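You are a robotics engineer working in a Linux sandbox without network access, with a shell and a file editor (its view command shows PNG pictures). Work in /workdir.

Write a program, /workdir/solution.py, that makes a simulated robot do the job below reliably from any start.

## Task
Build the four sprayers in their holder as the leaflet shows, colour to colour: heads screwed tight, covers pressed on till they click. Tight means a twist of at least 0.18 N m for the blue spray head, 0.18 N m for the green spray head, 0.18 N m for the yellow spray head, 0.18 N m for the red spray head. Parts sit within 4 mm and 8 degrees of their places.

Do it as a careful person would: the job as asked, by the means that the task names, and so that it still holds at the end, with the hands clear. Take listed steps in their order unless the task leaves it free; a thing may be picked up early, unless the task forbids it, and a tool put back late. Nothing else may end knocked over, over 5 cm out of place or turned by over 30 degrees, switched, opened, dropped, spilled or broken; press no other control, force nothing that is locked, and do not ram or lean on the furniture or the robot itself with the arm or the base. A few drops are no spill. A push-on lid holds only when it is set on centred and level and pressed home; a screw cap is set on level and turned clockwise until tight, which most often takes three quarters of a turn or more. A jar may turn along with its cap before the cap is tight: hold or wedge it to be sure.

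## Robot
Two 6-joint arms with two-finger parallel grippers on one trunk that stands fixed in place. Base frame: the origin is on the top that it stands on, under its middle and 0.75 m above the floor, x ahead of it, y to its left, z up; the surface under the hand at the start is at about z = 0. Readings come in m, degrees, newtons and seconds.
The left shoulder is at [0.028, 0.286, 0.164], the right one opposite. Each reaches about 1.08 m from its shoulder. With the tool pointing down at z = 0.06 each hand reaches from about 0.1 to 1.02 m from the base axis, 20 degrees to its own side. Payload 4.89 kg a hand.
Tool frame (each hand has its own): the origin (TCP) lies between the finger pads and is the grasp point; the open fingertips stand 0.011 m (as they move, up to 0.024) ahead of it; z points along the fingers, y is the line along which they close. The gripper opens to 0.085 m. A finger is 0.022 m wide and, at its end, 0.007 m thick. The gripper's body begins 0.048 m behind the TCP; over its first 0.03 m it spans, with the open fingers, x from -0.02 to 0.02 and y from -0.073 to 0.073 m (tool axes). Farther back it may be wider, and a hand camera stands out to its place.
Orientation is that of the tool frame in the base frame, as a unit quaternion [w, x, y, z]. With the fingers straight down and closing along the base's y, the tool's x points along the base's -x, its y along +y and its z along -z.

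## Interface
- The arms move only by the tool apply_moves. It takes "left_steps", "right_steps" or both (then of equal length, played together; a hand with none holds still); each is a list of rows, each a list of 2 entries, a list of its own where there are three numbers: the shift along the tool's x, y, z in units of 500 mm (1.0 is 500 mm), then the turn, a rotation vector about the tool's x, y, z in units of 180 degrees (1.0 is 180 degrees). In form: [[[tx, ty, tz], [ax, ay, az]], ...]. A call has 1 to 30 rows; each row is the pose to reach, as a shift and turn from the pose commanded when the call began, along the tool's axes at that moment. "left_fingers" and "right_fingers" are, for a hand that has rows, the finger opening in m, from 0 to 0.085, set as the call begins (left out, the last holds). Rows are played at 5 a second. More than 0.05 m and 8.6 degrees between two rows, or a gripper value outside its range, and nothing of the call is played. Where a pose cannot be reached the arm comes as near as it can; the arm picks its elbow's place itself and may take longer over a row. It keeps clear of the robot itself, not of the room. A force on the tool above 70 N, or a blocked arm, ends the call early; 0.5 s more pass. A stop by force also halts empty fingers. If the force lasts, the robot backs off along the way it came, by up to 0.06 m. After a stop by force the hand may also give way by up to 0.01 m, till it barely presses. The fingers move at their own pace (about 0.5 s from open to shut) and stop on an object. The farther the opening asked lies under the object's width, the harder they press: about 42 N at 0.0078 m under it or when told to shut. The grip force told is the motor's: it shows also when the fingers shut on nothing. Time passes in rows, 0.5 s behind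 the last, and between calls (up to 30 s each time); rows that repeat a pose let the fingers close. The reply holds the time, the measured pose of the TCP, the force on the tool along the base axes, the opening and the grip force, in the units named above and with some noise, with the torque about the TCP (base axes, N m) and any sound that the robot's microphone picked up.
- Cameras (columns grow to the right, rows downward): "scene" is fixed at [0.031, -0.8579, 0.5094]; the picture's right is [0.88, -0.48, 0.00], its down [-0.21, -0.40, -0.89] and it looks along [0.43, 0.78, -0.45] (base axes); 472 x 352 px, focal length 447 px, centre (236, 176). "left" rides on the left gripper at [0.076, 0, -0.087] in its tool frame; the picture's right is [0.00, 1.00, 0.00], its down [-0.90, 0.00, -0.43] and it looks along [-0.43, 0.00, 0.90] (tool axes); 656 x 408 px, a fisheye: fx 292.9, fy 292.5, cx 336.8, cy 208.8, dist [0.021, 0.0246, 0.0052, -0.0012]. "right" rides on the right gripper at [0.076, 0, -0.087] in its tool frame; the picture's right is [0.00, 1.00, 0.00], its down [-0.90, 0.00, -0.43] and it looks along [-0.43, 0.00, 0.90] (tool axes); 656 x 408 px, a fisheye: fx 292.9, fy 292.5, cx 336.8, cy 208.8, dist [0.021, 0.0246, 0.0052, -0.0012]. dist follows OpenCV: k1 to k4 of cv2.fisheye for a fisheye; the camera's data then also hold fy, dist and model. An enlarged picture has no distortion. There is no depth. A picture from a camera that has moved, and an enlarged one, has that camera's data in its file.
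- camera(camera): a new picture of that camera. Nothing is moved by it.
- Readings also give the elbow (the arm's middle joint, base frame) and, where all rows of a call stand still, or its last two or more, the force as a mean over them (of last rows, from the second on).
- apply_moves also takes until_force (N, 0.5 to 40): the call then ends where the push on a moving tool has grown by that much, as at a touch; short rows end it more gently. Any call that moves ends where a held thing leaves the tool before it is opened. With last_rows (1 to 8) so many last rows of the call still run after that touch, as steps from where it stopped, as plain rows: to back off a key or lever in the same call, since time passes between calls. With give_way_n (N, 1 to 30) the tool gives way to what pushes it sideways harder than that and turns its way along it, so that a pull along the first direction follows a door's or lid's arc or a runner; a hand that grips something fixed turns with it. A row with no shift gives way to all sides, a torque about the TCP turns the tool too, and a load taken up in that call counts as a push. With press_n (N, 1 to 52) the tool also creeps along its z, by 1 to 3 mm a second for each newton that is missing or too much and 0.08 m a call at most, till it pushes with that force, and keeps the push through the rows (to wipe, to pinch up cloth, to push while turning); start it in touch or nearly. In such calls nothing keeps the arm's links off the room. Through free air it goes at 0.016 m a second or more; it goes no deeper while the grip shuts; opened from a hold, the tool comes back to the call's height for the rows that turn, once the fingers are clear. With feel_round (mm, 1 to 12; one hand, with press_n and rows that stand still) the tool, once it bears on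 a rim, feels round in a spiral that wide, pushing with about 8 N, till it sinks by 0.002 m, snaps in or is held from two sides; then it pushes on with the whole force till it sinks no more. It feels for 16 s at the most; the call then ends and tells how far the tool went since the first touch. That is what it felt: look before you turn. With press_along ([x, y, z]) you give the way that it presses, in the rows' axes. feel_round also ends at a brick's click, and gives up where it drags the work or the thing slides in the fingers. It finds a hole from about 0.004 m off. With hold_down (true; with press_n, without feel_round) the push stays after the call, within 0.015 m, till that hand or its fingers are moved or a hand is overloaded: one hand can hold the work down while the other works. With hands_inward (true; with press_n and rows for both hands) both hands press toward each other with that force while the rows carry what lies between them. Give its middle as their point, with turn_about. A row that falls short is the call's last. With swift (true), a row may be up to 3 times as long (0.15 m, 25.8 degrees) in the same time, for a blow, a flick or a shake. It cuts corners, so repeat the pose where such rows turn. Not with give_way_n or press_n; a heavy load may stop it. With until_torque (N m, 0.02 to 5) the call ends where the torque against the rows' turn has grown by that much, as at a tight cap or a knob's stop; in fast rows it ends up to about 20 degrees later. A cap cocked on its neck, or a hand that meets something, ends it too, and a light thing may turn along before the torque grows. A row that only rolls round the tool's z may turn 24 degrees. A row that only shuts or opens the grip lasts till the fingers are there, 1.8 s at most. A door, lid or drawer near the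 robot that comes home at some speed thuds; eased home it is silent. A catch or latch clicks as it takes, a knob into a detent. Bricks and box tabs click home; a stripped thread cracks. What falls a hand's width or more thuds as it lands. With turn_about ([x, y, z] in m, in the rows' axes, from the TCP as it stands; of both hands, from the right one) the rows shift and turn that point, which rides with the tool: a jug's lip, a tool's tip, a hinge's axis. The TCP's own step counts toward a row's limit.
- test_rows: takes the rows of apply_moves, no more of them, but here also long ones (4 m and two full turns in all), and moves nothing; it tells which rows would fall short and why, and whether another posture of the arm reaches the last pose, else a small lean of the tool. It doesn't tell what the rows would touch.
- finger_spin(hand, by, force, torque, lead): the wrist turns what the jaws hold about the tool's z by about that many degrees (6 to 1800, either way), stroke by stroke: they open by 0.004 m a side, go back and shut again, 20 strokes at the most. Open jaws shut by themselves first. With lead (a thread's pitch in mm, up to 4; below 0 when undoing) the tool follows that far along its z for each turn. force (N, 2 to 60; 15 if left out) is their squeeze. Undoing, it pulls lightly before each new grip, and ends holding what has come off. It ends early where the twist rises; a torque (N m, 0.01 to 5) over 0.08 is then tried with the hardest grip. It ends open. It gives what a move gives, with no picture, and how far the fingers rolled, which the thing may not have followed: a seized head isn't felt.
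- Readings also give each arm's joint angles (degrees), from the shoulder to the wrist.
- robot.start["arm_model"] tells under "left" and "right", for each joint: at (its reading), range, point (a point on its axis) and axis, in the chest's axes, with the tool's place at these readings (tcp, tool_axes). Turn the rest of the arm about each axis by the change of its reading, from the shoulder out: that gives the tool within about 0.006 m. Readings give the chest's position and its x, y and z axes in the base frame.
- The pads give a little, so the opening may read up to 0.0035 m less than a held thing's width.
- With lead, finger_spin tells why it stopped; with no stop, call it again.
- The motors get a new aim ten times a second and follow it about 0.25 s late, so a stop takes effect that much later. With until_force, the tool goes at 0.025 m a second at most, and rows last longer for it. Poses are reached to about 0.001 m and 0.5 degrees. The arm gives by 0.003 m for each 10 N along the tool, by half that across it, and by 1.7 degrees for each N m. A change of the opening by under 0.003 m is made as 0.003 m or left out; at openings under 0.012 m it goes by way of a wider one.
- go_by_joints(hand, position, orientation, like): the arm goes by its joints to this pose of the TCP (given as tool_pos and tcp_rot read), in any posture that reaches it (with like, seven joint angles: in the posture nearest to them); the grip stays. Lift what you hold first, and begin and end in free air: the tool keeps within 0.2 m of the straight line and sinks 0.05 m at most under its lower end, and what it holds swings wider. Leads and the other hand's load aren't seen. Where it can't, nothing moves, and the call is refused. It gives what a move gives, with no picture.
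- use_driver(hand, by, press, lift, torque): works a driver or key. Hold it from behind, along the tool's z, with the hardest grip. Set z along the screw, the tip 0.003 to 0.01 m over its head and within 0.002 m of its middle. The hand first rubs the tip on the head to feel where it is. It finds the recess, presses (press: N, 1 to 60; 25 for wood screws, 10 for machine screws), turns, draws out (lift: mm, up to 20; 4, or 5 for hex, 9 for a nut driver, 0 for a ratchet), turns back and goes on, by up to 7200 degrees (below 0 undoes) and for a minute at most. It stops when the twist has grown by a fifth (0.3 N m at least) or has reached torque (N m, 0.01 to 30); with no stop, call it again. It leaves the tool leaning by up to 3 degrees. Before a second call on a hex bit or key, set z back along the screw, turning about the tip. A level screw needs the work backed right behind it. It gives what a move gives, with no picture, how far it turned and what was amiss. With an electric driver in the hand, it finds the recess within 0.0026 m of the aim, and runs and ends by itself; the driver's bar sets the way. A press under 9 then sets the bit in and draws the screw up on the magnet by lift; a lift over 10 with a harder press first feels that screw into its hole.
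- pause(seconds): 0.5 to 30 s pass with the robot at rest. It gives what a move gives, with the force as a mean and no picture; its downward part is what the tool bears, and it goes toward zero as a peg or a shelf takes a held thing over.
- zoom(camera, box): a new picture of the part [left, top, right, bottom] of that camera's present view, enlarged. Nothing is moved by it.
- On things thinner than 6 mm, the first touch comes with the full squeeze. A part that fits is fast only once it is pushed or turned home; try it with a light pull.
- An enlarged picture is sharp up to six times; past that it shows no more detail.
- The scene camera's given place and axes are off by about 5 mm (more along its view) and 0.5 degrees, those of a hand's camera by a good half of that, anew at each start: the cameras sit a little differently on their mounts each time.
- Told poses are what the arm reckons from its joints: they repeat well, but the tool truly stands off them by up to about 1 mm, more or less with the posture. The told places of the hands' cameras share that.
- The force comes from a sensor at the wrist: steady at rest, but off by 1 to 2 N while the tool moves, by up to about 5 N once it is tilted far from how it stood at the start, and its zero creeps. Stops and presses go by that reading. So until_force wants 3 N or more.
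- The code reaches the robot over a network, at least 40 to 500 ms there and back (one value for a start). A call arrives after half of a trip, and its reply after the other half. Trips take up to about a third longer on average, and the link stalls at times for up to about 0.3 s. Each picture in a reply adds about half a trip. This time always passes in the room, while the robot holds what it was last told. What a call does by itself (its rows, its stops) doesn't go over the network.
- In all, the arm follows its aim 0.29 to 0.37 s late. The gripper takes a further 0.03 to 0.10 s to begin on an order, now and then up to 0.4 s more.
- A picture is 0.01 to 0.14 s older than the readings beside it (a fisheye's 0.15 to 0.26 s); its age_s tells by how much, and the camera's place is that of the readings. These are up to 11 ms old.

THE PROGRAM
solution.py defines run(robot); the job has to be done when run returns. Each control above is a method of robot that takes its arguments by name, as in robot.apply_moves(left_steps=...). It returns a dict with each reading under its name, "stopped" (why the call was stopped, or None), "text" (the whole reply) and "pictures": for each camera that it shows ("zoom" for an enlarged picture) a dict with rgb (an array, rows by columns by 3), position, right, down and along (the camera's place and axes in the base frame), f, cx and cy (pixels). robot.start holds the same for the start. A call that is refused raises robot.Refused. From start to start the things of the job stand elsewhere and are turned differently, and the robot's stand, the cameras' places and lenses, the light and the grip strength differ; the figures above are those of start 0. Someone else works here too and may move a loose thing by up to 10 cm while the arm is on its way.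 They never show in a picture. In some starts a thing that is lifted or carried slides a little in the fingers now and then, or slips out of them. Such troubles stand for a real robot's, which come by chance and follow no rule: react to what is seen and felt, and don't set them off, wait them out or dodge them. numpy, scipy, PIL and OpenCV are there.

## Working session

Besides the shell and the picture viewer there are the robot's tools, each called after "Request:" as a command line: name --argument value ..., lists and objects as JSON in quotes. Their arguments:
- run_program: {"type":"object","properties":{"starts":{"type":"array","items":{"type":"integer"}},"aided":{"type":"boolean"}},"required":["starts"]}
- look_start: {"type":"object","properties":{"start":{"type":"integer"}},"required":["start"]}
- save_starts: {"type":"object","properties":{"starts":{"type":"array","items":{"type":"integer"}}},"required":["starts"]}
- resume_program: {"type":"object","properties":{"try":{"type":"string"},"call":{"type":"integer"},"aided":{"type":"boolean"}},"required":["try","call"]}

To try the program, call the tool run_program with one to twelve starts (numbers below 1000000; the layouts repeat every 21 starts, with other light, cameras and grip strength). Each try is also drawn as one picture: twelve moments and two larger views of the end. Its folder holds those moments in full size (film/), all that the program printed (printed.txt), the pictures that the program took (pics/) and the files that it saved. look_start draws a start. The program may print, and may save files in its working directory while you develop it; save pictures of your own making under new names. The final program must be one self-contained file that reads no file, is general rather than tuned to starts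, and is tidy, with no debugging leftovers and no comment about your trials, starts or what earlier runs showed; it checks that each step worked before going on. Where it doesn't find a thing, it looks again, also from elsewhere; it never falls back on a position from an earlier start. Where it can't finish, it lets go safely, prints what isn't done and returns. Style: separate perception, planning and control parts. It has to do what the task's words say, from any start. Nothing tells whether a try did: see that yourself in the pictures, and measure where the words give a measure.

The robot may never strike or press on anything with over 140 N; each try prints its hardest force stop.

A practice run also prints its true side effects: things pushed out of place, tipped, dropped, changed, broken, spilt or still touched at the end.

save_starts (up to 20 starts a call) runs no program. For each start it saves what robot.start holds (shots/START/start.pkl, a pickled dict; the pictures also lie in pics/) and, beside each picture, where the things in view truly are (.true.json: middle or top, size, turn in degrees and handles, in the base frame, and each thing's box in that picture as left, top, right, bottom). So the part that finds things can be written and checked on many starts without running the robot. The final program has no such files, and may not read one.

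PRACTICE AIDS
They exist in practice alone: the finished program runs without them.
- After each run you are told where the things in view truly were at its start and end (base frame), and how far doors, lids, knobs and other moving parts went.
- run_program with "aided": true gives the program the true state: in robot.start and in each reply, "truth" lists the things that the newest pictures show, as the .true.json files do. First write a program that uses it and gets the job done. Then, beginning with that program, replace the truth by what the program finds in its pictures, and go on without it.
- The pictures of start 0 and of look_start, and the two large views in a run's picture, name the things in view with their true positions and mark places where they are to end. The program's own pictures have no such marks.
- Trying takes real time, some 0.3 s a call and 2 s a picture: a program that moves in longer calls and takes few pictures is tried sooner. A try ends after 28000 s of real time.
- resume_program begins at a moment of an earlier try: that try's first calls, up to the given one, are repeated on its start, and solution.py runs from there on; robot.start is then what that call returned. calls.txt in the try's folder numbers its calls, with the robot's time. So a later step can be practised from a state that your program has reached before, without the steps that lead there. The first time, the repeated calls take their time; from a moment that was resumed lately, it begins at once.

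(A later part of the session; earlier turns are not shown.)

View /workdir/m.png

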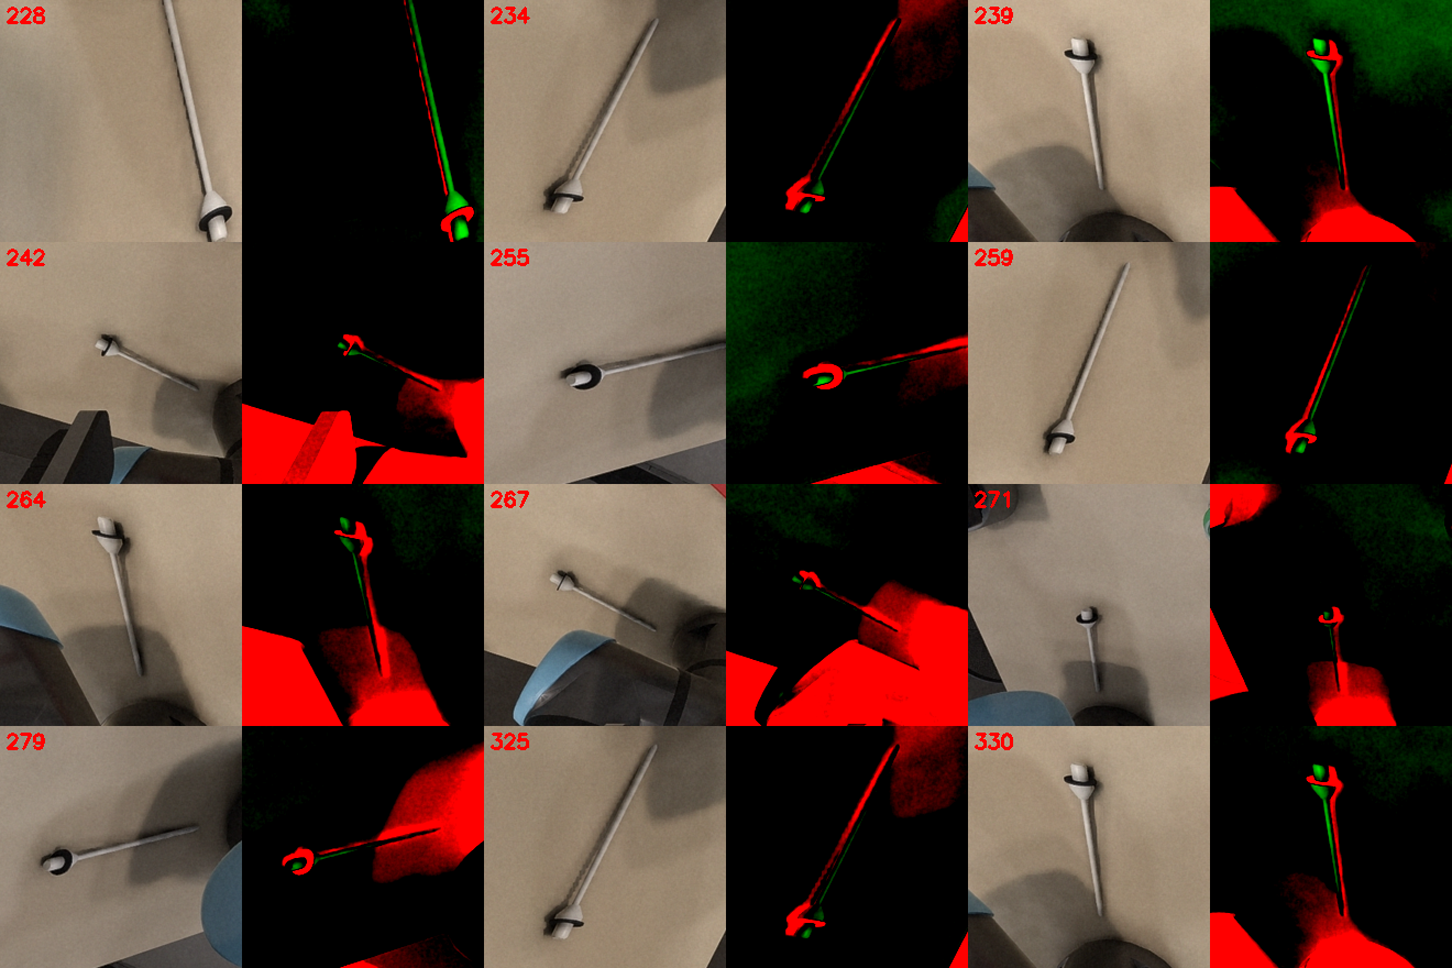

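```bash
cd /workdir; wc -l src/*.py; cat sub.py build.py; cat src/a_geometry.py src/b_shapes.py src/c_models.py
```

```text
   105 src/a_geometry.py
   131 src/b_shapes.py
   239 src/c_models.py
   221 src/d_vision.py
   101 src/e_fit.py
   338 src/f_world.py
   229 src/g1_planning.py
   225 src/g2_transfer.py
   153 src/h_control.py
   134 src/i_cell.py
   319 src/j_job.py
  2195 total
def sub(p,a,b):
    p='/workdir/src/'+[f for f in __import__('os').listdir('/workdir/src') if f.startswith(p)][0]
    s=open(p).read();assert s.count(a)==1,(p,a,s.count(a));open(p,'w').write(s.replace(a,b))
def block(p,a,b,new):
    p='/workdir/src/'+[f for f in __import__('os').listdir('/workdir/src') if f.startswith(p)][0]
    s=open(p).read();i=s.index(a);j=s.index(b,i) if b else len(s);open(p,'w').write(s[:i]+new+s[j:])
import glob,sys
src=''.join(open(f).read() for f in sorted(glob.glob('/workdir/src/*.py')))
for extra in sys.argv[1:]: src+='\n\n'+open(extra).read()
open('/workdir/solution.py','w').write(src)
print(len(src.splitlines()),'lines')
"""Builds four colour-coded sprayers in their holder.

The file has four parts: models (what the things and the robot look like),
perception (what the pictures show), planning (where the arms may go) and
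control (what the arms do). Lengths are in metres, angles in degrees unless a
name says otherwise, and a pose is a 4 x 4 matrix in the robot's base frame.
"""
import itertools
from collections import namedtuple
from dataclasses import dataclass
from functools import cached_property, lru_cache

import cv2
import numpy as np
from scipy.sparse.csgraph import dijkstra
from scipy.spatial import ConvexHull
from scipy.spatial.transform import Rotation

cv2.setNumThreads(1)

MM = 0.001
X, Y, Z = np.eye(3)


def unit(v):
    return v / np.maximum(np.linalg.norm(v, axis=-1, keepdims=True), 1e-12)


def shift(x=0.0, y=0.0, z=0.0):
    pose = np.eye(4)
    pose[:3, 3] = x, y, z
    return pose


def turn(axis, degrees):
    pose = np.eye(4)
    pose[:3, :3] = Rotation.from_rotvec(np.asarray(axis, float) * degrees, degrees=True).as_matrix()
    return pose


def inverse(pose):
    back = np.eye(4)
    back[:3, :3] = pose[:3, :3].T
    back[:3, 3] = -pose[:3, :3].T @ pose[:3, 3]
    return back


def carry(pose, points):
    return np.asarray(points) @ pose[:3, :3].T + pose[:3, 3]


def rotation_vector(pose):
    return Rotation.from_matrix(pose[:3, :3]).as_rotvec(degrees=True)


def squared(pose):
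    """A pose without the rounding errors that have gathered in its axes."""
    return shift(*pose[:3, 3]) @ turn(rotation_vector(pose), 1)


def angle_between(a, b):
    return float(np.degrees(np.arccos(np.clip(unit(a) @ unit(b), -1, 1))))


def heading(pose):
    return float(np.degrees(np.arctan2(pose[1, 0], pose[0, 0])))


def wrapped(degrees, period=360):
    return (degrees + period / 2) % period - period / 2


def nudged(pose, step):
    """The pose after a shift (step[:3]) and a turn in radians (step[3:]) in its own axes."""
    return pose @ shift(*step[:3]) @ turn(step[3:], np.degrees(1))


def adjoint(pose):
    """Turns a small step (see nudged) of a frame at this pose into the same step of the outer frame."""
    rotation = pose[:3, :3]
    return np.block([[rotation, np.cross(pose[:3, 3], rotation.T).T], [np.zeros((3, 3)), rotation]])


def pointing_down(x, y, z, yaw=0.0):
    """A tool pose with the fingers straight down and the camera looking toward the given heading."""
    return shift(x, y, z) @ turn(Z, yaw) @ np.diag([-1.0, 1, -1, 1])


def between(a, b, share):
    """The pose a share of the way along the straight move from a to b."""
    step = inverse(a) @ b
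    return a @ shift(*step[:3, 3] * share) @ turn(rotation_vector(step), share)


def separation(a, b):
    """Distance and angle between two poses."""
    step = inverse(a) @ b
    return float(np.linalg.norm(step[:3, 3])), float(np.linalg.norm(rotation_vector(step)))


def straight(a, b, step, swing=8.0):
    """Poses along the straight move from a to b, at most step and swing apart, without a."""
    distance, angle = separation(a, b)
    count = int(max(distance / step, angle / swing)) + 1
    return [between(a, b, (k + 1) / count) for k in range(count)]


# ======================================================================
# Models
# ======================================================================

COLOURS = ("blue", "green", "yellow", "red")
OWN, WHITE, BLACK, GREY, CLEAR, PRINT = "own colour", "white", "black", "grey", "clear", "print"


def slab(x, y, z, bevel=0.0):
    """Corner points of a box with the given extents in mm and bevelled edges."""
    low, high = np.array([x, y, z], float).T
    signs = np.array(list(itertools.product((-1, 1), repeat=3)))
    inner = (low + high) / 2 + signs * ((high - low) / 2 - bevel)
    return np.concatenate([inner + signs * axis * bevel for axis in (X, Y, Z)]) * MM


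def spindle(*profile, at=(0, 0), sides=32):
    """Points of a round body from (radius, height) pairs in mm."""
    a = np.linspace(0, 2 * np.pi, sides, endpoint=False)
    return np.concatenate([np.c_[at[0] + r * np.cos(a), at[1] + r * np.sin(a), np.full(sides, z)]
                           for r, z in profile]) * MM


def rounded(length, width, radius, z):
    """Points of an upright prism with rounded corners, in mm."""
    a = np.radians([90 * k + step for k in range(4) for step in np.linspace(0, 90, 6)])
    centres = np.repeat([[1, 1], [-1, 1], [-1, -1], [1, -1]], 6, axis=0) * [length / 2 - radius, width / 2 - radius]
    outline = centres + radius * np.c_[np.cos(a), np.sin(a)]
    return np.concatenate([np.c_[outline, np.full(len(a), height)] for height in z]) * MM


class Hull:
    """The planes and edges of the convex hull of some points.

    An edge has its two ends and the normals of its two faces, each as long as that face is wide.
    """

    def __init__(self, points):
        hull = ConvexHull(points)
        self.corners = points[hull.vertices]
        self.planes = np.unique(hull.equations.round(6), axis=0)
        edges = [(*np.delete(hull.simplices[face], k), face, other)
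                 for face, others in enumerate(hull.neighbors) for k, other in enumerate(others)
                 if face < other and hull.equations[face, :3] @ hull.equations[other, :3] < 0.99999]
        start, end, face, other = np.array(edges).T
        offsets, normals = self.corners - points[start, None], []
        for normal in hull.equations[face, :3], hull.equations[other, :3]:
            on_face = np.abs(np.einsum("ecj,ej->ec", offsets, normal)) < 1e-6
            across = np.einsum("ecj,ej->ec", offsets, np.cross(normal, unit(points[end] - points[start])))
            normals.append(normal * (np.abs(across) * on_face).max(1, keepdims=True))
        self.edges = points[start], points[end], *normals

    def span(self, origin, rays):
        """Where rays enter and leave the hull, and the plane through which they enter."""
        rate = rays @ self.planes[:, :3].T
        rate[np.abs(rate) < 1e-12] = 1e-12
        reach = -(self.planes[:, :3] @ origin + self.planes[:, 3]) / rate
        entries = np.where(rate < 0, reach, -np.inf)
        return entries.max(1), np.where(rate > 0, reach, np.inf).min(1), entries.argmax(1)


class Solid:
    """A convex body of one tone. It may have a convex hole, or be a sleeve without top and bottom."""

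    def __init__(self, points, tone, hole=None, sleeve=False, corner=0.0):
        self.hull, self.tone, self.sleeve = Hull(points), tone, sleeve
        self.hole = None if hole is None else Hull(hole)
        low, high = points.min(0), points.max(0)
        self.centre, self.half = (low + high) / 2, (high - low) / 2
        self.corner = min(corner * MM, *self.half[:2])

    def edges(self):
        start, end, one, other = self.hull.edges
        if self.sleeve:
            one, other = (np.where(np.abs(unit(n)[:, 2:]) > 0.9, 0, n) for n in (one, other))
        if self.hole is None:
            return start, end, one, other
        a, b, *normals = self.hole.edges
        rim = (np.abs(a[:, 2] - b[:, 2]) < 1e-6) & (np.abs(a[:, 2] - self.centre[2]) > self.half[2] - 1e-5)
        normals = [np.where(np.abs(unit(n)[:, 2:]) > 0.9, n, -n) for n in normals]
        return tuple(np.concatenate([outer, inner[rim]]) for outer, inner in zip((start, end, one, other), (a, b, *normals)))

    def depth(self, origin, rays):
        enter, leave, plane = self.hull.span(origin, rays)
        if self.hole is not None:
            hole_in, hole_out, _ = self.hole.span(origin, rays)
            enter = np.where((hole_in < enter + 1e-5) & (enter < hole_out), hole_out + 1e-5, enter)
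        hit = (enter < leave) & (enter > 0)
        if self.sleeve:
            hit &= np.abs(self.hull.planes[plane, 2]) < 0.9
        return np.where(hit, enter, np.inf)


class Shape:
    """A thing made of solids, with sample points along all its edges."""

    def __init__(self, *solids, spacing=1.5 * MM):
        self.solids = solids
        self.opaque = [solid for solid in solids if solid.tone != CLEAR]
        self.corners = np.concatenate([solid.hull.corners for solid in solids])
        self.centre = (self.corners.min(0) + self.corners.max(0)) / 2
        self.radius = np.linalg.norm(self.corners - self.centre, axis=1).max()
        self.tones = np.array([solid.tone for solid in self.opaque] + [""])
        self.glossy = np.array([solid.tone == OWN and not solid.sleeve for solid in self.opaque])
        samples = []
        for index, solid in enumerate(self.opaque):
            start, end, one, other = solid.edges()
            length = np.linalg.norm(end - start, axis=1)
            count = np.maximum(1, np.round(length / spacing)).astype(int)
            edge = np.repeat(np.arange(len(count)), count)
            share = np.concatenate([(np.arange(n) + 0.5) / n for n in count])[:, None]
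            samples.append((start[edge] + share * (end - start)[edge], unit(end - start)[edge], one[edge],
                            other[edge], (length / count)[edge], np.full(len(edge), index)))
        self.points, self.tangents, self.one, self.other, self.lengths, self.owners = map(np.concatenate, zip(*samples))

    def blocks(self, origin, points):
        """Which of some points lie behind the shape or within it."""
        distance = np.linalg.norm(points - origin, axis=1)
        rays = (points - origin) / distance[:, None]
        hidden = np.linalg.norm(np.cross(self.centre - origin, rays), axis=1) < self.radius
        if hidden.any():
            hidden[hidden] = np.min([solid.depth(origin, rays[hidden]) for solid in self.solids], axis=0) < distance[hidden] + MM
        return hidden

    def cast(self, origin, rays):
        """Depth of the first hit along each ray and the index of the solid that is hit (-1 for none)."""
        depths = np.array([solid.depth(origin, rays) for solid in self.opaque])
        depth = depths.min(0)
        return depth, np.where(np.isfinite(depth), depths.argmin(0), -1)


def upright_round(tone, *profile, hole=None, at=(0, 0)):
    return Solid(spindle(*profile, at=at), tone, hole=hole and spindle(*hole), corner=99)


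# A place at which the fingers can close on a part: the middle between the two contacts (mm, in the
# part's axes), the closing axis, the width there (mm), how far past that middle the fingertips may
# go (mm, best first), and a cost that ranks it among the part's other pinches.
Pinch = namedtuple("Pinch", "point axis width depths cost")


@dataclass(eq=False)
class Kind:
    """A kind of thing. A part's origin is the middle of its foot, and z is up when it is fitted."""
    name: str
    shape: Shape
    tones: tuple = (OWN,)     # the tones by which it is seen
    period: float = 360       # it looks the same after this turn about z
    rests: tuple = (-Z,)      # directions that can point down when it lies about
    pinches: tuple = ()
    seat: float = 0.0         # height of its origin above the table once it is fitted
    bears: float = 0.0        # how far above its seat it comes to rest before it is turned or pressed
    entry: float = 0.0        # how far above its seat it catches if it is off centre
    play: float = 0.0         # it goes on from at least one point of a grid this fine
    rise: float = 0.06        # how far above its seat it is clear of everything that it enters
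    slant: float = 60         # how far the tool may lean when it is fitted


POCKET_PITCH = 109.6 * MM
HOLDER = Kind("holder", Shape(
    Solid(slab((-213, 213), (-39, 39), (0, 38.7)), GREY),
    Solid(slab((-233, 233), (-12, 12), (0, 9)), GREY),
    *(Solid(slab((-30, 30), (-37, -27.7), (38.7, 39)) + (k - 1.5) * POCKET_PITCH * X, colour)
      for k, colour in enumerate(COLOURS))), tones=COLOURS)
RACK = Kind("tube rack", Shape(
    Solid(slab((-129, 129), (-24, 24), (0, 8)), GREY),
    *(upright_round(GREY, (8.5, 8), (8.5, 58), at=(68.3 * (k - 1.5), 0)) for k in range(4)), spacing=3 * MM),
    tones=(GREY,), period=180)
STAND = Kind("head stand", Shape(
    Solid(slab((-129, 129), (-39.3, 39.3), (0, 8)), GREY),
    *(Solid(rounded(27, 47, 13, (8, 24)) + 68.3 * (k - 1.5) * MM * X, CLEAR, corner=13) for k in range(4)), spacing=3 * MM),
    tones=(GREY,), period=180)

# The leaflet leans back from the middle of its foot. Its dark print and its blank paper are given as
# lines on the sheet: from and to across it, and the height, in mm.
LEAFLET_LEAN = turn(Y, 30)
LEAFLET = Kind("leaflet", Shape(Solid(carry(LEAFLET_LEAN, slab((0, 3), (-208, 208), (0, 302))), WHITE), spacing=0.05))
LEAFLET_INK = ((-195, 195, 283), (-195, 195, 291), (-190, -115, 204), (12, 88, 70), (12, 88, 62), (112, 192, 62))
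LEAFLET_PAPER = ((-190, 190, 232), (-190, 190, 150), (-190, -115, 178), (12, 190, 110), (112, 192, 82), (12, 190, 30))

BOTTLE = Kind("bottle", Shape(
    Solid(rounded(56.2, 44.2, 13, (47, 96)), OWN, sleeve=True, corner=13),
    Solid(rounded(56, 44, 13, (0, 110)), CLEAR, corner=13),
    Solid(rounded(44, 38, 15, (110, 118)), CLEAR, corner=15),
    upright_round(CLEAR, (13.7, 118), (13.7, 146))),
    period=180, rests=(-Z, -Y, -X), seat=0.006, entry=0.033, play=2.5 * MM,
    pinches=(Pinch((0, 0, 92), Y, 44, (9, 2), 0), Pinch((0, 0, 92), X, 56, (9, 2), 0.6),
             Pinch((0, 0, 132), Y, 27, (9,), 3), Pinch((0, 0, 132), X, 27, (9,), 3),
             Pinch((0, 0, 132), unit(X + Y), 27, (9,), 3), Pinch((0, 0, 132), unit(X - Y), 27, (9,), 3)))
RING = Kind("neck ring", Shape(upright_round(OWN, (20.7, 0), (20.7, 11), hole=((14.65, 0), (14.65, 11)))),
            period=0, seat=0.122, entry=0.03, play=1.2 * MM,
            pinches=(Pinch((0, 0, 5.5), Y, 41.4, (2.5, 0, -2), 0),))
TUBE = Kind("dip tube", Shape(
    upright_round(WHITE, (2.4, 0), (2.4, 126)),
    upright_round(WHITE, (2.4, 126), (8, 136.5)),
    upright_round(BLACK, (12.7, 136.5), (12.7, 139)),
    upright_round(WHITE, (6, 139), (6, 151))),
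    tones=(BLACK,), period=0, rests=(-Z, unit(-X - 0.075 * Z)), seat=0.016, entry=0.136, play=7 * MM, rise=0.16,
    pinches=(Pinch((0, 0, 146), Y, 12, (3.5, 0), 0),))
HEAD = Kind("spray head", Shape(
    upright_round(OWN, (17.5, 0), (17.5, 18.8), (17.1, 22.2)),
    upright_round(OWN, (12.25, 22.2), (12.25, 33.6)),
    Solid(np.r_[slab((-22.7, 31.1), (-10.75, 10.75), (33.6, 33.7)), slab((-27.6, 35.9), (-12, 12), (46.4, 46.5))], OWN),
    Solid(slab((26.3, 34.4), (-6, 6), (20, 33.6)), WHITE),
    Solid(np.r_[slab((26.3, 34.4), (-6, 6), (20, 20.1)), slab((39, 43), (-6.75, 6.75), (4, 4.1))], WHITE),
    Solid(slab((-15.5, 23.65), (-7.85, 7.85), (46.5, 57.3), 0.8), WHITE),
    Solid(slab((36, 50.4), (-7.85, 7.85), (35, 50.2), 0.8), WHITE)),
    rests=(-Z, unit(Y + 0.18 * Z), unit(-Y + 0.18 * Z), Z, unit(-X - 0.22 * Z), unit(X - 0.24 * Z)),
    seat=0.134, bears=5.5 * MM, entry=0.0195, play=1.2 * MM, slant=5,
    pinches=(Pinch((0, 0, 40), Y, 24, (7, 4), 0), Pinch((11.4, 0, 44), X, 78, (8, 5, 2), 4)))
COVER = Kind("pump cover", Shape(Solid(slab((-30.4, 30.4), (-13.1, 13.1), (0, 15.5), 1.2), OWN)),
             period=180, rests=(-Z, -Y), seat=0.181, bears=1.3 * MM, entry=0.01, play=2 * MM, rise=0.05, slant=20,
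             pinches=(Pinch((0, 0, 8), Y, 26.2, (5, 2), 0), Pinch((0, 0, 8), X, 60.8, (5, 2), 2)))
STEPS = (BOTTLE, RING, TUBE, HEAD, COVER)


@dataclass(eq=False)
class Thing:
    kind: Kind
    colour: str = ""
    pose: np.ndarray = None   # None while its place is not known
    fitted: bool = False
    last_pose: np.ndarray = None

    def forget(self):
        self.last_pose, self.pose, self.fitted = self.pose, None, False

    def __str__(self):
        return f"{self.colour} {self.kind.name}".strip()

    @property
    def tones(self):
        return tuple(self.colour if tone == OWN else tone for tone in self.kind.tones)

    @property
    def corners(self):
        return carry(self.pose, self.kind.shape.corners)

    @property
    def centre(self):
        return carry(self.last_pose if self.pose is None else self.pose, self.kind.shape.centre)


def resting(shape, down, yaw=0.0, level=0.0):
    """The pose of a shape that lies with the given direction down, its centre above the origin."""
    axis = np.cross(down, -Z)
    pose = turn(Z, yaw) @ turn(unit(axis) if axis.any() else X, angle_between(down, -Z))
    centre = carry(pose, shape.centre)
    return shift(-centre[0], -centre[1], level - carry(pose, shape.corners)[:, 2].min()) @ pose


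def balls(start, end, count, radius):
    """A row of spheres (x, y, z, radius) from start to end."""
    centres = np.linspace(start, end, count, axis=-2)
    return np.concatenate([centres, np.full((*centres.shape[:-1], 1), radius)], -1)


def finger_joint(opening):
    """Where the joint behind a finger pad stands in the tool's y and z, in mm."""
    swing = opening / MM / 2 - 5.7
    return np.array([0, 13.2 + swing, np.sqrt(57.5 ** 2 - swing ** 2) - 77.5])


def fingertip(opening):
    """How far the fingertips stand ahead of the TCP."""
    return (finger_joint(opening)[2] + 44.5) * MM


@lru_cache(maxsize=None)
def hand_spheres(opening):
    """The gripper and its camera as spheres in the tool frame."""
    half, tip, joint = opening / MM / 2, fingertip(opening) / MM, finger_joint(opening)
    knuckle = joint + [0, 18, -6.5]
    root = np.array([0, 55.2, -63.5]) + np.array([0, 6.9, -23.8]) * opening / 0.085
    finger = np.concatenate(
        [balls((x, half + 3.75, tip - 3.75), (x, half + 3.75, tip - 33.75), 5, 3.75) for x in (-7.25, 0, 7.25)]
        + [balls((0, half + 7.5, tip - 12.5), (0, half + 7.5, tip - 36), 4, 7.5), balls(knuckle, root, 4, 10)]
        + [balls(joint + x * X, knuckle + x * X, 2, 7.5) for x in (-7, 7)]
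        + [balls(joint + x * X, (x, 13.2, -77.5), 5, 6.5) for x in (-12, 12)])
    body = np.concatenate([
        balls((0, -10, -69.5), (0, 10, -69.5), 2, 20), balls((0, -28, -92), (0, 28, -92), 2, 28),
        balls((0, 0, -112), (0, 0, -150), 2, 40), balls((-40, 0, -104), (79, 0, -103), 4, 27)])
    return np.concatenate([finger, finger * [1, -1, 1, 1], body]) * MM


def carry_spheres(poses, spheres):
    """Spheres carried by one pose or by an array of poses."""
    centres = spheres[:, :3] @ np.swapaxes(poses[..., :3, :3], -1, -2) + poses[..., None, :3, 3]
    return np.concatenate([centres, np.broadcast_to(spheres[:, 3:], (*centres.shape[:-1], 1))], -1)


class Linkage:
    """One six-joint arm, elbow up. The left one is the mirror image of the right one."""

    UPPER, FORE, OFFSET, WRIST, TOOL = 0.425, 0.392, 0.134, 0.1, 0.242
    LOW, HIGH = np.array([-130, -60, 12, -60, 18, -172]), np.array([160, 105, 156, 265, 162, 172])

    def __init__(self, side, start):
        self.side = side
        self.mirror = np.array([1, 1 if side == "right" else -1, 1])
        self.shoulder = np.add(start["chest position"], start["arm_model"][side]["point"][0]) * self.mirror

    @property
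    def column(self):
        """The part of the arm that never moves, as a sphere."""
        return np.r_[self.shoulder * self.mirror, 0.085]

    def strain(self, joints):
        """A cost that grows where the arm is folded, stretched or near the end of a joint's travel."""
        margin = np.minimum(joints - self.LOW, self.HIGH - joints)
        return (np.maximum(1 - margin / [15, 20, 30, 20, 25, 15], 0) ** 2).sum(-1) * 2

    def _frames(self, joints):
        pan, lift, bend, pitch, yaw, roll = np.moveaxis(np.radians(joints), -1, 0)[..., None]
        out, across = np.cos(pan) * X + np.sin(pan) * Y, np.cos(pan) * Y - np.sin(pan) * X
        elbow = self.shoulder + self.UPPER * (np.sin(lift) * out + np.cos(lift) * Z)
        cuff = elbow + self.FORE * (np.sin(lift + bend) * out + np.cos(lift + bend) * Z)
        link = np.cos(lift + bend - pitch) * out - np.sin(lift + bend - pitch) * Z
        z = np.cos(yaw) * across + np.sin(yaw) * np.cross(across, link)
        x = -np.cos(roll) * link - np.sin(roll) * np.cross(z, link)
        return across, elbow, cuff, link, cuff + self.OFFSET * across + self.WRIST * link, x, z

    def pose(self, joints):
        """The tool's pose at the given joint angles (any leading dimensions)."""
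        *_, wrist, x, z = self._frames(joints)
        x, z, point = x * self.mirror, z * self.mirror, (wrist + self.TOOL * z) * self.mirror
        top = np.stack([x, np.cross(z, x), z, point], -1)
        return np.concatenate([top, np.broadcast_to([0, 0, 0, 1], (*top.shape[:-2], 1, 4))], -2)

    def solve(self, poses):
        """Joint angles for tool poses; NaN where a pose is out of reach."""
        x, z, point = (np.asarray(poses)[..., :3, k] * self.mirror for k in (0, 2, 3))
        wrist = point - self.TOOL * z - self.shoulder
        with np.errstate(invalid="ignore"):
            radius = np.hypot(wrist[..., 0], wrist[..., 1])
            pan = np.arctan2(wrist[..., 1], wrist[..., 0]) - np.arcsin(self.OFFSET / radius)
            pan = (pan + 0.9 * np.pi) % (2 * np.pi) - 0.9 * np.pi
            out = np.cos(pan)[..., None] * X + np.sin(pan)[..., None] * Y
            across = np.cross(Z, out)
            link = unit(np.cross(z, across))
            cuff = wrist - self.OFFSET * across - self.WRIST * link
            reach, height = (cuff * out).sum(-1), cuff[..., 2]
            bend = np.arccos((reach ** 2 + height ** 2 - self.UPPER ** 2 - self.FORE ** 2) / (2 * self.UPPER * self.FORE))
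            lift = np.arctan2(reach, height) - np.arctan2(self.FORE * np.sin(bend), self.UPPER + self.FORE * np.cos(bend))
            pitch = lift + bend + np.arctan2(link[..., 2], (link * out).sum(-1))
            roll = np.arctan2(-(x * np.cross(z, link)).sum(-1), -(x * link).sum(-1))
            joints = np.degrees(np.stack([pan, lift, bend, pitch, np.arccos((z * across).sum(-1)), roll], -1))
            valid = np.all((joints > self.LOW) & (joints < self.HIGH), -1) & (radius > 0.19)
        return np.where(valid[..., None], joints, np.nan)

    def spheres(self, joints):
        """The shoulder and upper arm, the forearm, and the wrist, each as spheres."""
        across, elbow, cuff, link, wrist, _, z = self._frames(joints)
        shoulder = self.shoulder + 0 * elbow
        upper = [balls(shoulder - 0.1 * Z, shoulder, 3, 0.066), balls(shoulder + 0.05 * across, shoulder + 0.15 * across, 3, 0.066),
                 balls(shoulder + 0.138 * across, elbow + 0.138 * across, 10, 0.058)]
        fore = [balls(elbow + 0.15 * across, elbow, 4, 0.066), balls(elbow + 0.007 * across, cuff + 0.007 * across, 10, 0.048)]
        hand = [balls(cuff - 0.01 * across, cuff + self.OFFSET * across, 4, 0.048),
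                balls(cuff + self.OFFSET * across - 0.02 * link, wrist, 4, 0.048), balls(wrist - 0.02 * z, wrist + 0.08 * z, 3, 0.046)]
        return [np.concatenate(part, -2) * [*self.mirror, 1] for part in (upper, fore, hand)]

    def all_spheres(self, joints, opening):
        return np.concatenate([*self.spheres(joints), carry_spheres(self.pose(joints), hand_spheres(opening))], -2)

    def bulk(self, joints):
        """The arm as spheres, without its fingers."""
        hand = hand_spheres(0.0)
        return np.concatenate([*self.spheres(joints), carry_spheres(self.pose(joints), hand[hand[:, 3] > 0.015])], -2)
```

```bash
cd /workdir; cat src/d_vision.py src/e_fit.py
```

```text
# ======================================================================
# Perception
# ======================================================================

TABLE_TINT = np.array([0.10, 0.02, -0.12])
TONE_RAMPS = {"red": (0.20, 0.40), "green": (0.04, 0.20), "blue": (0.12, 0.30), "yellow": (0.30, 0.60),
              BLACK: (0.45, 0.9), GREY: (0.25, 0.55)}


def log_colour(rgb):
    return np.log(np.asarray(rgb, np.float32) + 12)


class Lens:
    """What is learnt about one hand camera: its true place on the mount and how it shows the table."""

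    def __init__(self):
        self.correction = np.eye(4)
        self.table = None


class View:
    """One picture with its camera."""

    def __init__(self, picture, lens, robot_spheres):
        self.lens = lens
        self.rgb = np.asarray(picture["rgb"], np.uint8)
        self.focal = np.array([picture["f"], picture.get("fy", picture["f"])])
        self.middle = np.array([picture["cx"], picture["cy"]])
        self.distortion = picture["dist"] if picture.get("model") == "fisheye" else None
        self.told = shift(*picture["position"])
        self.told[:3, :3] = Rotation.from_matrix(np.array([picture[k] for k in ("right", "down", "along")]).T).as_matrix()
        self.maps = {}
        self.open = self._uncovered(robot_spheres)

    def _uncovered(self, spheres):
        """The pixels that no part of the robot covers."""
        sight = spheres[:, :3] - self.pose[:3, 3]
        ahead = sight @ self.pose[:3, 2] > spheres[:, 3] + 0.01
        spheres, sight = spheres[ahead], unit(sight[ahead])
        one = unit(np.cross(sight, self.pose[:3, 0]))
        angles = np.linspace(0, 2 * np.pi, 12, endpoint=False)[:, None, None]
        rims = spheres[:, :3] + (1.2 * spheres[:, 3:] + 1.2 * MM) * (np.cos(angles) * one + np.sin(angles) * np.cross(sight, one))
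        mask = np.ones(self.rgb.shape[:2], np.uint8)
        for rim in np.swapaxes(self.project(rims), 0, 1):
            cv2.fillConvexPoly(mask, np.clip(rim, -5000, 5000).astype(np.int32), 0)
        return mask.astype(bool)

    @property
    def pose(self):
        return self.told @ self.lens.correction

    def project(self, points):
        """Pixels at which points of the base frame show."""
        local = carry(inverse(self.pose), points)
        across, depth = local[..., :2], local[..., 2:]
        if self.distortion is None:
            return self.middle + self.focal * across / np.maximum(depth, 1e-4)
        radius = np.maximum(np.linalg.norm(across, axis=-1, keepdims=True), 1e-9)
        theta = np.arctan2(radius, depth)
        bent = theta * np.polyval([*self.distortion[::-1], 1], theta ** 2)
        return self.middle + self.focal * across * bent / radius

    def rays(self, pixels):
        """Directions in the base frame along which pixels look."""
        across = (np.asarray(pixels, float) - self.middle) / self.focal
        depth = np.ones_like(across[..., :1])
        if self.distortion is not None:
            bent = theta = np.maximum(np.linalg.norm(across, axis=-1, keepdims=True), 1e-9)
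            for _ in range(6):
                theta = bent / np.polyval([*self.distortion[::-1], 1], theta ** 2)
            across, depth = across * np.sin(theta) / bent, np.cos(theta)
        return unit(np.concatenate([across, depth], -1)) @ self.pose[:3, :3].T

    def on_level(self, pixels, height):
        """Points at the given height that pixels show."""
        rays, origin = self.rays(pixels), self.pose[:3, 3]
        return origin + rays * (height - origin[2]) / np.minimum(rays[..., 2:], -1e-3)

    def faces(self, point):
        return (point - self.pose[:3, 3]) @ self.pose[:3, 2] > 0.05

    def shows(self, pixels, margin=3):
        size = np.array(self.rgb.shape[1::-1])
        column, row = np.moveaxis(np.clip(pixels, 0, size - 1).astype(int), -1, 0)
        return np.all((pixels >= margin) & (pixels < size - 1 - margin), axis=-1) & self.open[row, column]

    def strength(self, tone):
        """How strongly each pixel has a tone, judged against the table's colour."""
        if tone not in self.maps:
            relative = log_colour(cv2.GaussianBlur(self.rgb, (0, 0), 0.6)) - self.lens.table
            r, g, b = np.moveaxis(relative + TABLE_TINT, -1, 0)
            if tone == "red":
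                value = r - g - 0.4 * np.maximum(g - b, 0)
            elif tone == "green":
                value = g - np.maximum(r, b)
            elif tone == "blue":
                value = b - np.maximum(r, g)
            elif tone == "yellow":
                value = np.minimum(r, g) - b - 1.5 * np.maximum(np.abs(r - g - 0.15) - 0.17, 0)
            elif tone == BLACK:
                value = -relative.max(-1)
            elif tone == WHITE:
                value = np.minimum(r, b)
            elif tone == PRINT:
                value = cv2.GaussianBlur(cv2.morphologyEx(g, cv2.MORPH_BLACKHAT, np.ones((31, 31))), (0, 0), 2.5)
            else:
                value = np.minimum(b - r + 0.22, 0.3) * 2 - relative[..., 1] * 0.3
            self.maps[tone] = value.astype(np.float32)
        return self.maps[tone]

    def sample(self, tone, pixels):
        pixels = pixels.astype(np.float32)
        return cv2.remap(self.strength(tone), pixels[..., 0], pixels[..., 1], cv2.INTER_LINEAR,
                         borderMode=cv2.BORDER_REPLICATE)

    def mask(self, tone):
        return (membership(tone, self.strength(tone)) > 0.5) & self.open


def patches(mask, least=12, core=None):
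    """The middle and the area of each connected patch of a mask that has some pixels in the core."""
    count, labels, stats, middles = cv2.connectedComponentsWithStats(mask.astype(np.uint8))
    areas = stats[:, cv2.CC_STAT_AREA]
    cores = areas if core is None else np.bincount(labels[core], minlength=count)
    return [(middles[k], areas[k]) for k in range(1, count) if areas[k] >= least and cores[k] >= 0.2 * areas[k]]


def membership(tone, strength):
    low, high = TONE_RAMPS[tone]
    return np.clip((strength - low) / (high - low), 0, 1)


class Outline:
    """The borders of a tone that a shape at a pose should show in a view.

    A glossy face that is seen at a flat angle mirrors the table instead of showing its colour, so its
    border may lie anywhere across it: that is the border's slack.
    """

    def __init__(self, view, shape, pose, tone, others=(), most=220):
        self.view, self.tone = view, tone
        eye = carry(inverse(pose), view.pose[:3, 3])
        sight = unit(shape.points - eye)
        one, other = (-np.einsum("ij,ij->i", normal, sight) for normal in (shape.one, shape.other))
        index = np.flatnonzero((one > 0) != (other > 0))
        index = index[view.shows(view.project(carry(pose, shape.points[index])), 5)]
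        if len(index) > most:
            run = np.cumsum(shape.lengths[index])
            index = index[np.unique(np.searchsorted(run, np.linspace(0, run[-1], most + 2)[1:-1]))]
        points, own = shape.points[index], shape.owners[index]
        distance = np.linalg.norm(points - eye, axis=1)
        side = unit(np.cross(shape.tangents[index], sight[index]))
        wanted = np.isin(shape.tones, (tone, OWN) if tone in COLOURS else (tone,))
        (depth_a, solid_a), (depth_b, solid_b) = (shape.cast(eye, unit(points + k * MM * side - eye)) for k in (-0.5, 0.5))
        keep = (wanted[solid_a] != wanted[solid_b]) & ((solid_a == own) | (solid_b == own))
        keep &= np.minimum(depth_a, depth_b) > distance - 6 * MM
        side *= np.where(wanted[solid_a], 1, -1)[:, None]
        inside = points - side * (2.5 * distance / view.focal[0])[:, None]
        keep[keep] = wanted[shape.cast(eye, unit(inside[keep] - eye))[1]]
        for thing in others:
            relative = inverse(thing.pose) @ pose
            for offset in (-MM, MM):
                keep[keep] = ~thing.kind.shape.blocks(carry(relative, eye), carry(relative, (points + offset * side)[keep]))
        index = index[keep]
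        self.points, self.tangents, self.outward = points[keep], shape.tangents[index], side[keep]
        shown = np.maximum(one, other)[index]
        width = np.linalg.norm(np.where((one > 0)[:, None], shape.one, shape.other)[index], axis=1)
        self.slack = shown * (shape.glossy[own[keep]] & (shown > MM) & (shown < 0.6 * width))

    def match(self, pose, reach):
        """Looks across each border, up to reach, for the step in the picture. Sets found, target and normal."""
        view = self.view
        pixels = view.project(carry(pose, self.points))
        along = unit(view.project(carry(pose, self.points + 0.1 * MM * self.tangents)) - pixels)
        outward = view.project(carry(pose, self.points + 0.1 * MM * self.outward)) - pixels
        self.normal = along[:, ::-1] * [1, -1]
        rate = np.einsum("ij,ij->i", self.normal, outward) / (0.1 * MM)
        self.normal *= np.where(rate < 0, -1, 1)[:, None]
        self.scale = np.maximum(np.abs(rate), 1.0)
        self.found, self.target = np.zeros(len(pixels), bool), pixels
        if not len(pixels):
            return self
        span = int(np.clip((reach + self.slack.max() / 2) * np.median(self.scale), 3, 90))
        pixels = pixels - self.normal * (self.slack * self.scale / 2)[:, None]
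        offsets = np.arange(-span - 4, span + 5)
        line = pixels[:, None] + offsets[:, None] * self.normal[:, None]
        profile = sum(view.sample(self.tone, line + k * along[:, None]) for k in (-1, 0, 1)) / 3
        member = membership(self.tone, profile)
        count = 2 * span + 1
        step = sum(member[:, 4 - k:4 - k + count] - member[:, 4 + k:4 + k + count] for k in (1, 2, 3)) / 3
        best = (step * (1 - 0.5 * np.abs(offsets[4:-4]) / span)).argmax(1)
        rows = np.arange(len(best))
        window = profile[rows[:, None], best[:, None] + np.arange(9)]
        inner, outer = window[:, :3].max(1, keepdims=True), window[:, 7:].mean(1, keepdims=True)
        inner = np.minimum(inner, outer + 0.9)
        share = np.clip((window - outer) / np.maximum(inner - outer, 1e-3), 0, 1)
        share[:, :2] = 1
        place = offsets[best] + np.clip(2 * share - 0.5, 0, 1).sum(1) - 0.5
        self.target = pixels + place[:, None] * self.normal
        self.found = (step[rows, best] > 0.3) & view.shows(self.target)
        return self

    def errors(self, pose):
        """How far each matched step lies outside its border (or inside its slack), in m."""
        pixels = self.view.project(carry(pose, self.points))
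        errors = np.einsum("ij,ij->i", self.normal, self.target - pixels) / self.scale
        return errors - np.clip(errors, -self.slack, 0)

    def slopes(self, pose):
        """How the borders move outward with a step of the pose (see nudged)."""
        pixels = self.view.project(carry(pose, self.points))
        moved = self.view.project(carry(pose, self.points + 1e-5 * np.eye(3)[:, None])) - pixels
        linear = np.einsum("kij,ij->ik", moved, self.normal) / (1e-5 * self.scale[:, None])
        return np.c_[linear, np.cross(self.points, linear)]


def tukey(errors, width):
    return np.clip(1 - (errors / width) ** 2, 0, 1) ** 2


def in_line(thing, pose, view, others):
    """The other things that may stand between a view's camera and a thing at a pose."""
    shape, eye = thing.kind.shape, view.pose[:3, 3]
    sight = unit(carry(pose, shape.centre) - eye)
    return [other for other in others if other is not thing and other.pose is not None
            and np.linalg.norm(np.cross(other.centre - eye, sight)) < other.kind.shape.radius + shape.radius]


def outlines_of(thing, pose, views, others, reach):
    """The thing's outlines at a pose, matched to the pictures."""
    outlines = [Outline(view, thing.kind.shape, pose, tone, in_line(thing, pose, view, others)).match(pose, reach)
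                for view in views for tone in thing.tones]
    return [outline for outline in outlines if len(outline.points)]


def evidence(outline, pose, reach):
    """Slopes and errors of an outline's matches, scaled by how far they can be trusted."""
    errors = outline.errors(pose)
    noise = 0.15 * MM + 0.5 / outline.scale
    weights = (outline.found & (errors != 0)) * tukey(errors, reach + 2 * noise) * min(1, 40 / len(errors))
    trust = np.sqrt(weights) / noise
    return outline.slopes(pose) * trust[:, None], errors * trust


def agreement(outline, pose):
    """How many points of an outline the picture bears out."""
    return int((outline.found & (np.abs(outline.errors(pose)) < 0.7 * MM + 1 / outline.scale)).sum())


def leeway(shifts, turns):
    """How far a fit may be expected to move a pose: shifts in mm and turns in degrees."""
    return np.r_[np.multiply(shifts, MM), np.radians(turns)]


ON_SEAT = leeway((2, 2, 0.01), (0.01, 0.01, 3))   # of a part that is fitted

Fit = namedtuple("Fit", "pose agreed expected")


def fit(thing, pose, views, others, pivot, spread, reaches):
    """Fits a thing's outline to the pictures by moving it, within the spread, in the axes of the pivot."""
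    first, moved, outlines = pose, np.zeros(6), []
    for reach in np.multiply(reaches, MM):
        outlines = outlines_of(thing, pose, views, others, reach)
        for narrowing in (1.5, 0.8, 0.5) if outlines else ():
            slopes, errors = map(np.concatenate, zip(*(evidence(o, pose, narrowing * reach) for o in outlines)))
            slopes = slopes @ adjoint(inverse(pose) @ nudged(pivot, moved))
            moved += np.linalg.solve(slopes.T @ slopes + np.diag(spread ** -2), slopes.T @ errors - moved / spread ** 2)
            pose = nudged(pivot, moved) @ inverse(pivot) @ first
    agreed, expected = np.zeros((2, len(views)), int)
    for outline in outlines:
        agreed[views.index(outline.view)] += agreement(outline, pose)
        expected[views.index(outline.view)] += len(outline.points)
    return Fit(pose, agreed, expected)


def table_colour(views):
    """The usual colour of the middle of the table in some views of one camera."""
    grid = np.stack(np.meshgrid(np.linspace(0.1, 0.42, 30), np.linspace(-0.4, 0.4, 60), 0), -1).reshape(-1, 3)
    samples = []
    for view in views:
        pixels = view.project(grid)
        column, row = pixels[view.shows(pixels)].astype(int).T
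        samples.append(log_colour(view.rgb[row, column]))
    samples = np.concatenate(samples)
    return np.median(samples[samples[:, 1] > np.percentile(samples[:, 1], 40)], axis=0)


def spot_holder(views):
    """A rough pose of the holder from patches that lie as its colour strips do, or None."""
    guesses = []
    for view in views:
        marks = [(k, view.on_level(middle, 0.039)) for k, colour in enumerate(COLOURS)
                 for middle, _ in patches(view.mask(colour), 100)]
        for (i, a), (j, b) in itertools.combinations(marks, 2):
            if i < j and abs(np.linalg.norm(b - a) - (j - i) * POCKET_PITCH) < 6 * MM:
                pose = shift(*a) @ turn(Z, np.degrees(np.arctan2(*(b - a)[1::-1])))
                guesses.append(pose @ shift(*-HOLDER.shape.solids[2 + i].centre))
    ends = np.array([carry(pose, [0.2 * X, -0.2 * X]) for pose in guesses])
    votes = [(np.linalg.norm(ends - pair, axis=2).max(1) < 0.015).sum() for pair in ends]
    return guesses[np.argmax(votes)] if max(votes, default=0) >= 5 else None


def calibrate(lens, views, holder, others=()):
    """Finds how a camera truly sits on its hand, together with the holder's pose, from the colour strips."""
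    spread = np.r_[leeway((4, 4, 4), (0.6, 0.6, 0.6)), leeway((50, 50, 0.01), (0.001, 0.001, 10))]
    for reach in np.array([9, 6, 3, 1.5, 1.5]) * MM:
        outlines = outlines_of(holder, holder.pose, views, others, reach)
        for narrowing in (1.5, 0.8, 0.5):
            rows, errors = [], []
            for outline in outlines:
                slopes, error = evidence(outline, holder.pose, narrowing * reach)
                rows.append(np.c_[-slopes @ adjoint(inverse(holder.pose) @ outline.view.pose), slopes])
                errors.append(error)
            rows, errors = np.concatenate(rows), np.concatenate(errors)
            moved = np.r_[lens.correction[:3, 3], np.radians(rotation_vector(lens.correction)), np.zeros(6)]
            step = np.linalg.solve(rows.T @ rows + np.diag(spread ** -2), rows.T @ errors - moved / spread ** 2)
            lens.correction, holder.pose = nudged(lens.correction, step[:6]), nudged(holder.pose, step[6:])
    return sum(agreement(outline, holder.pose) for outline in outlines) / sum(len(outline.points) for outline in outlines)
```

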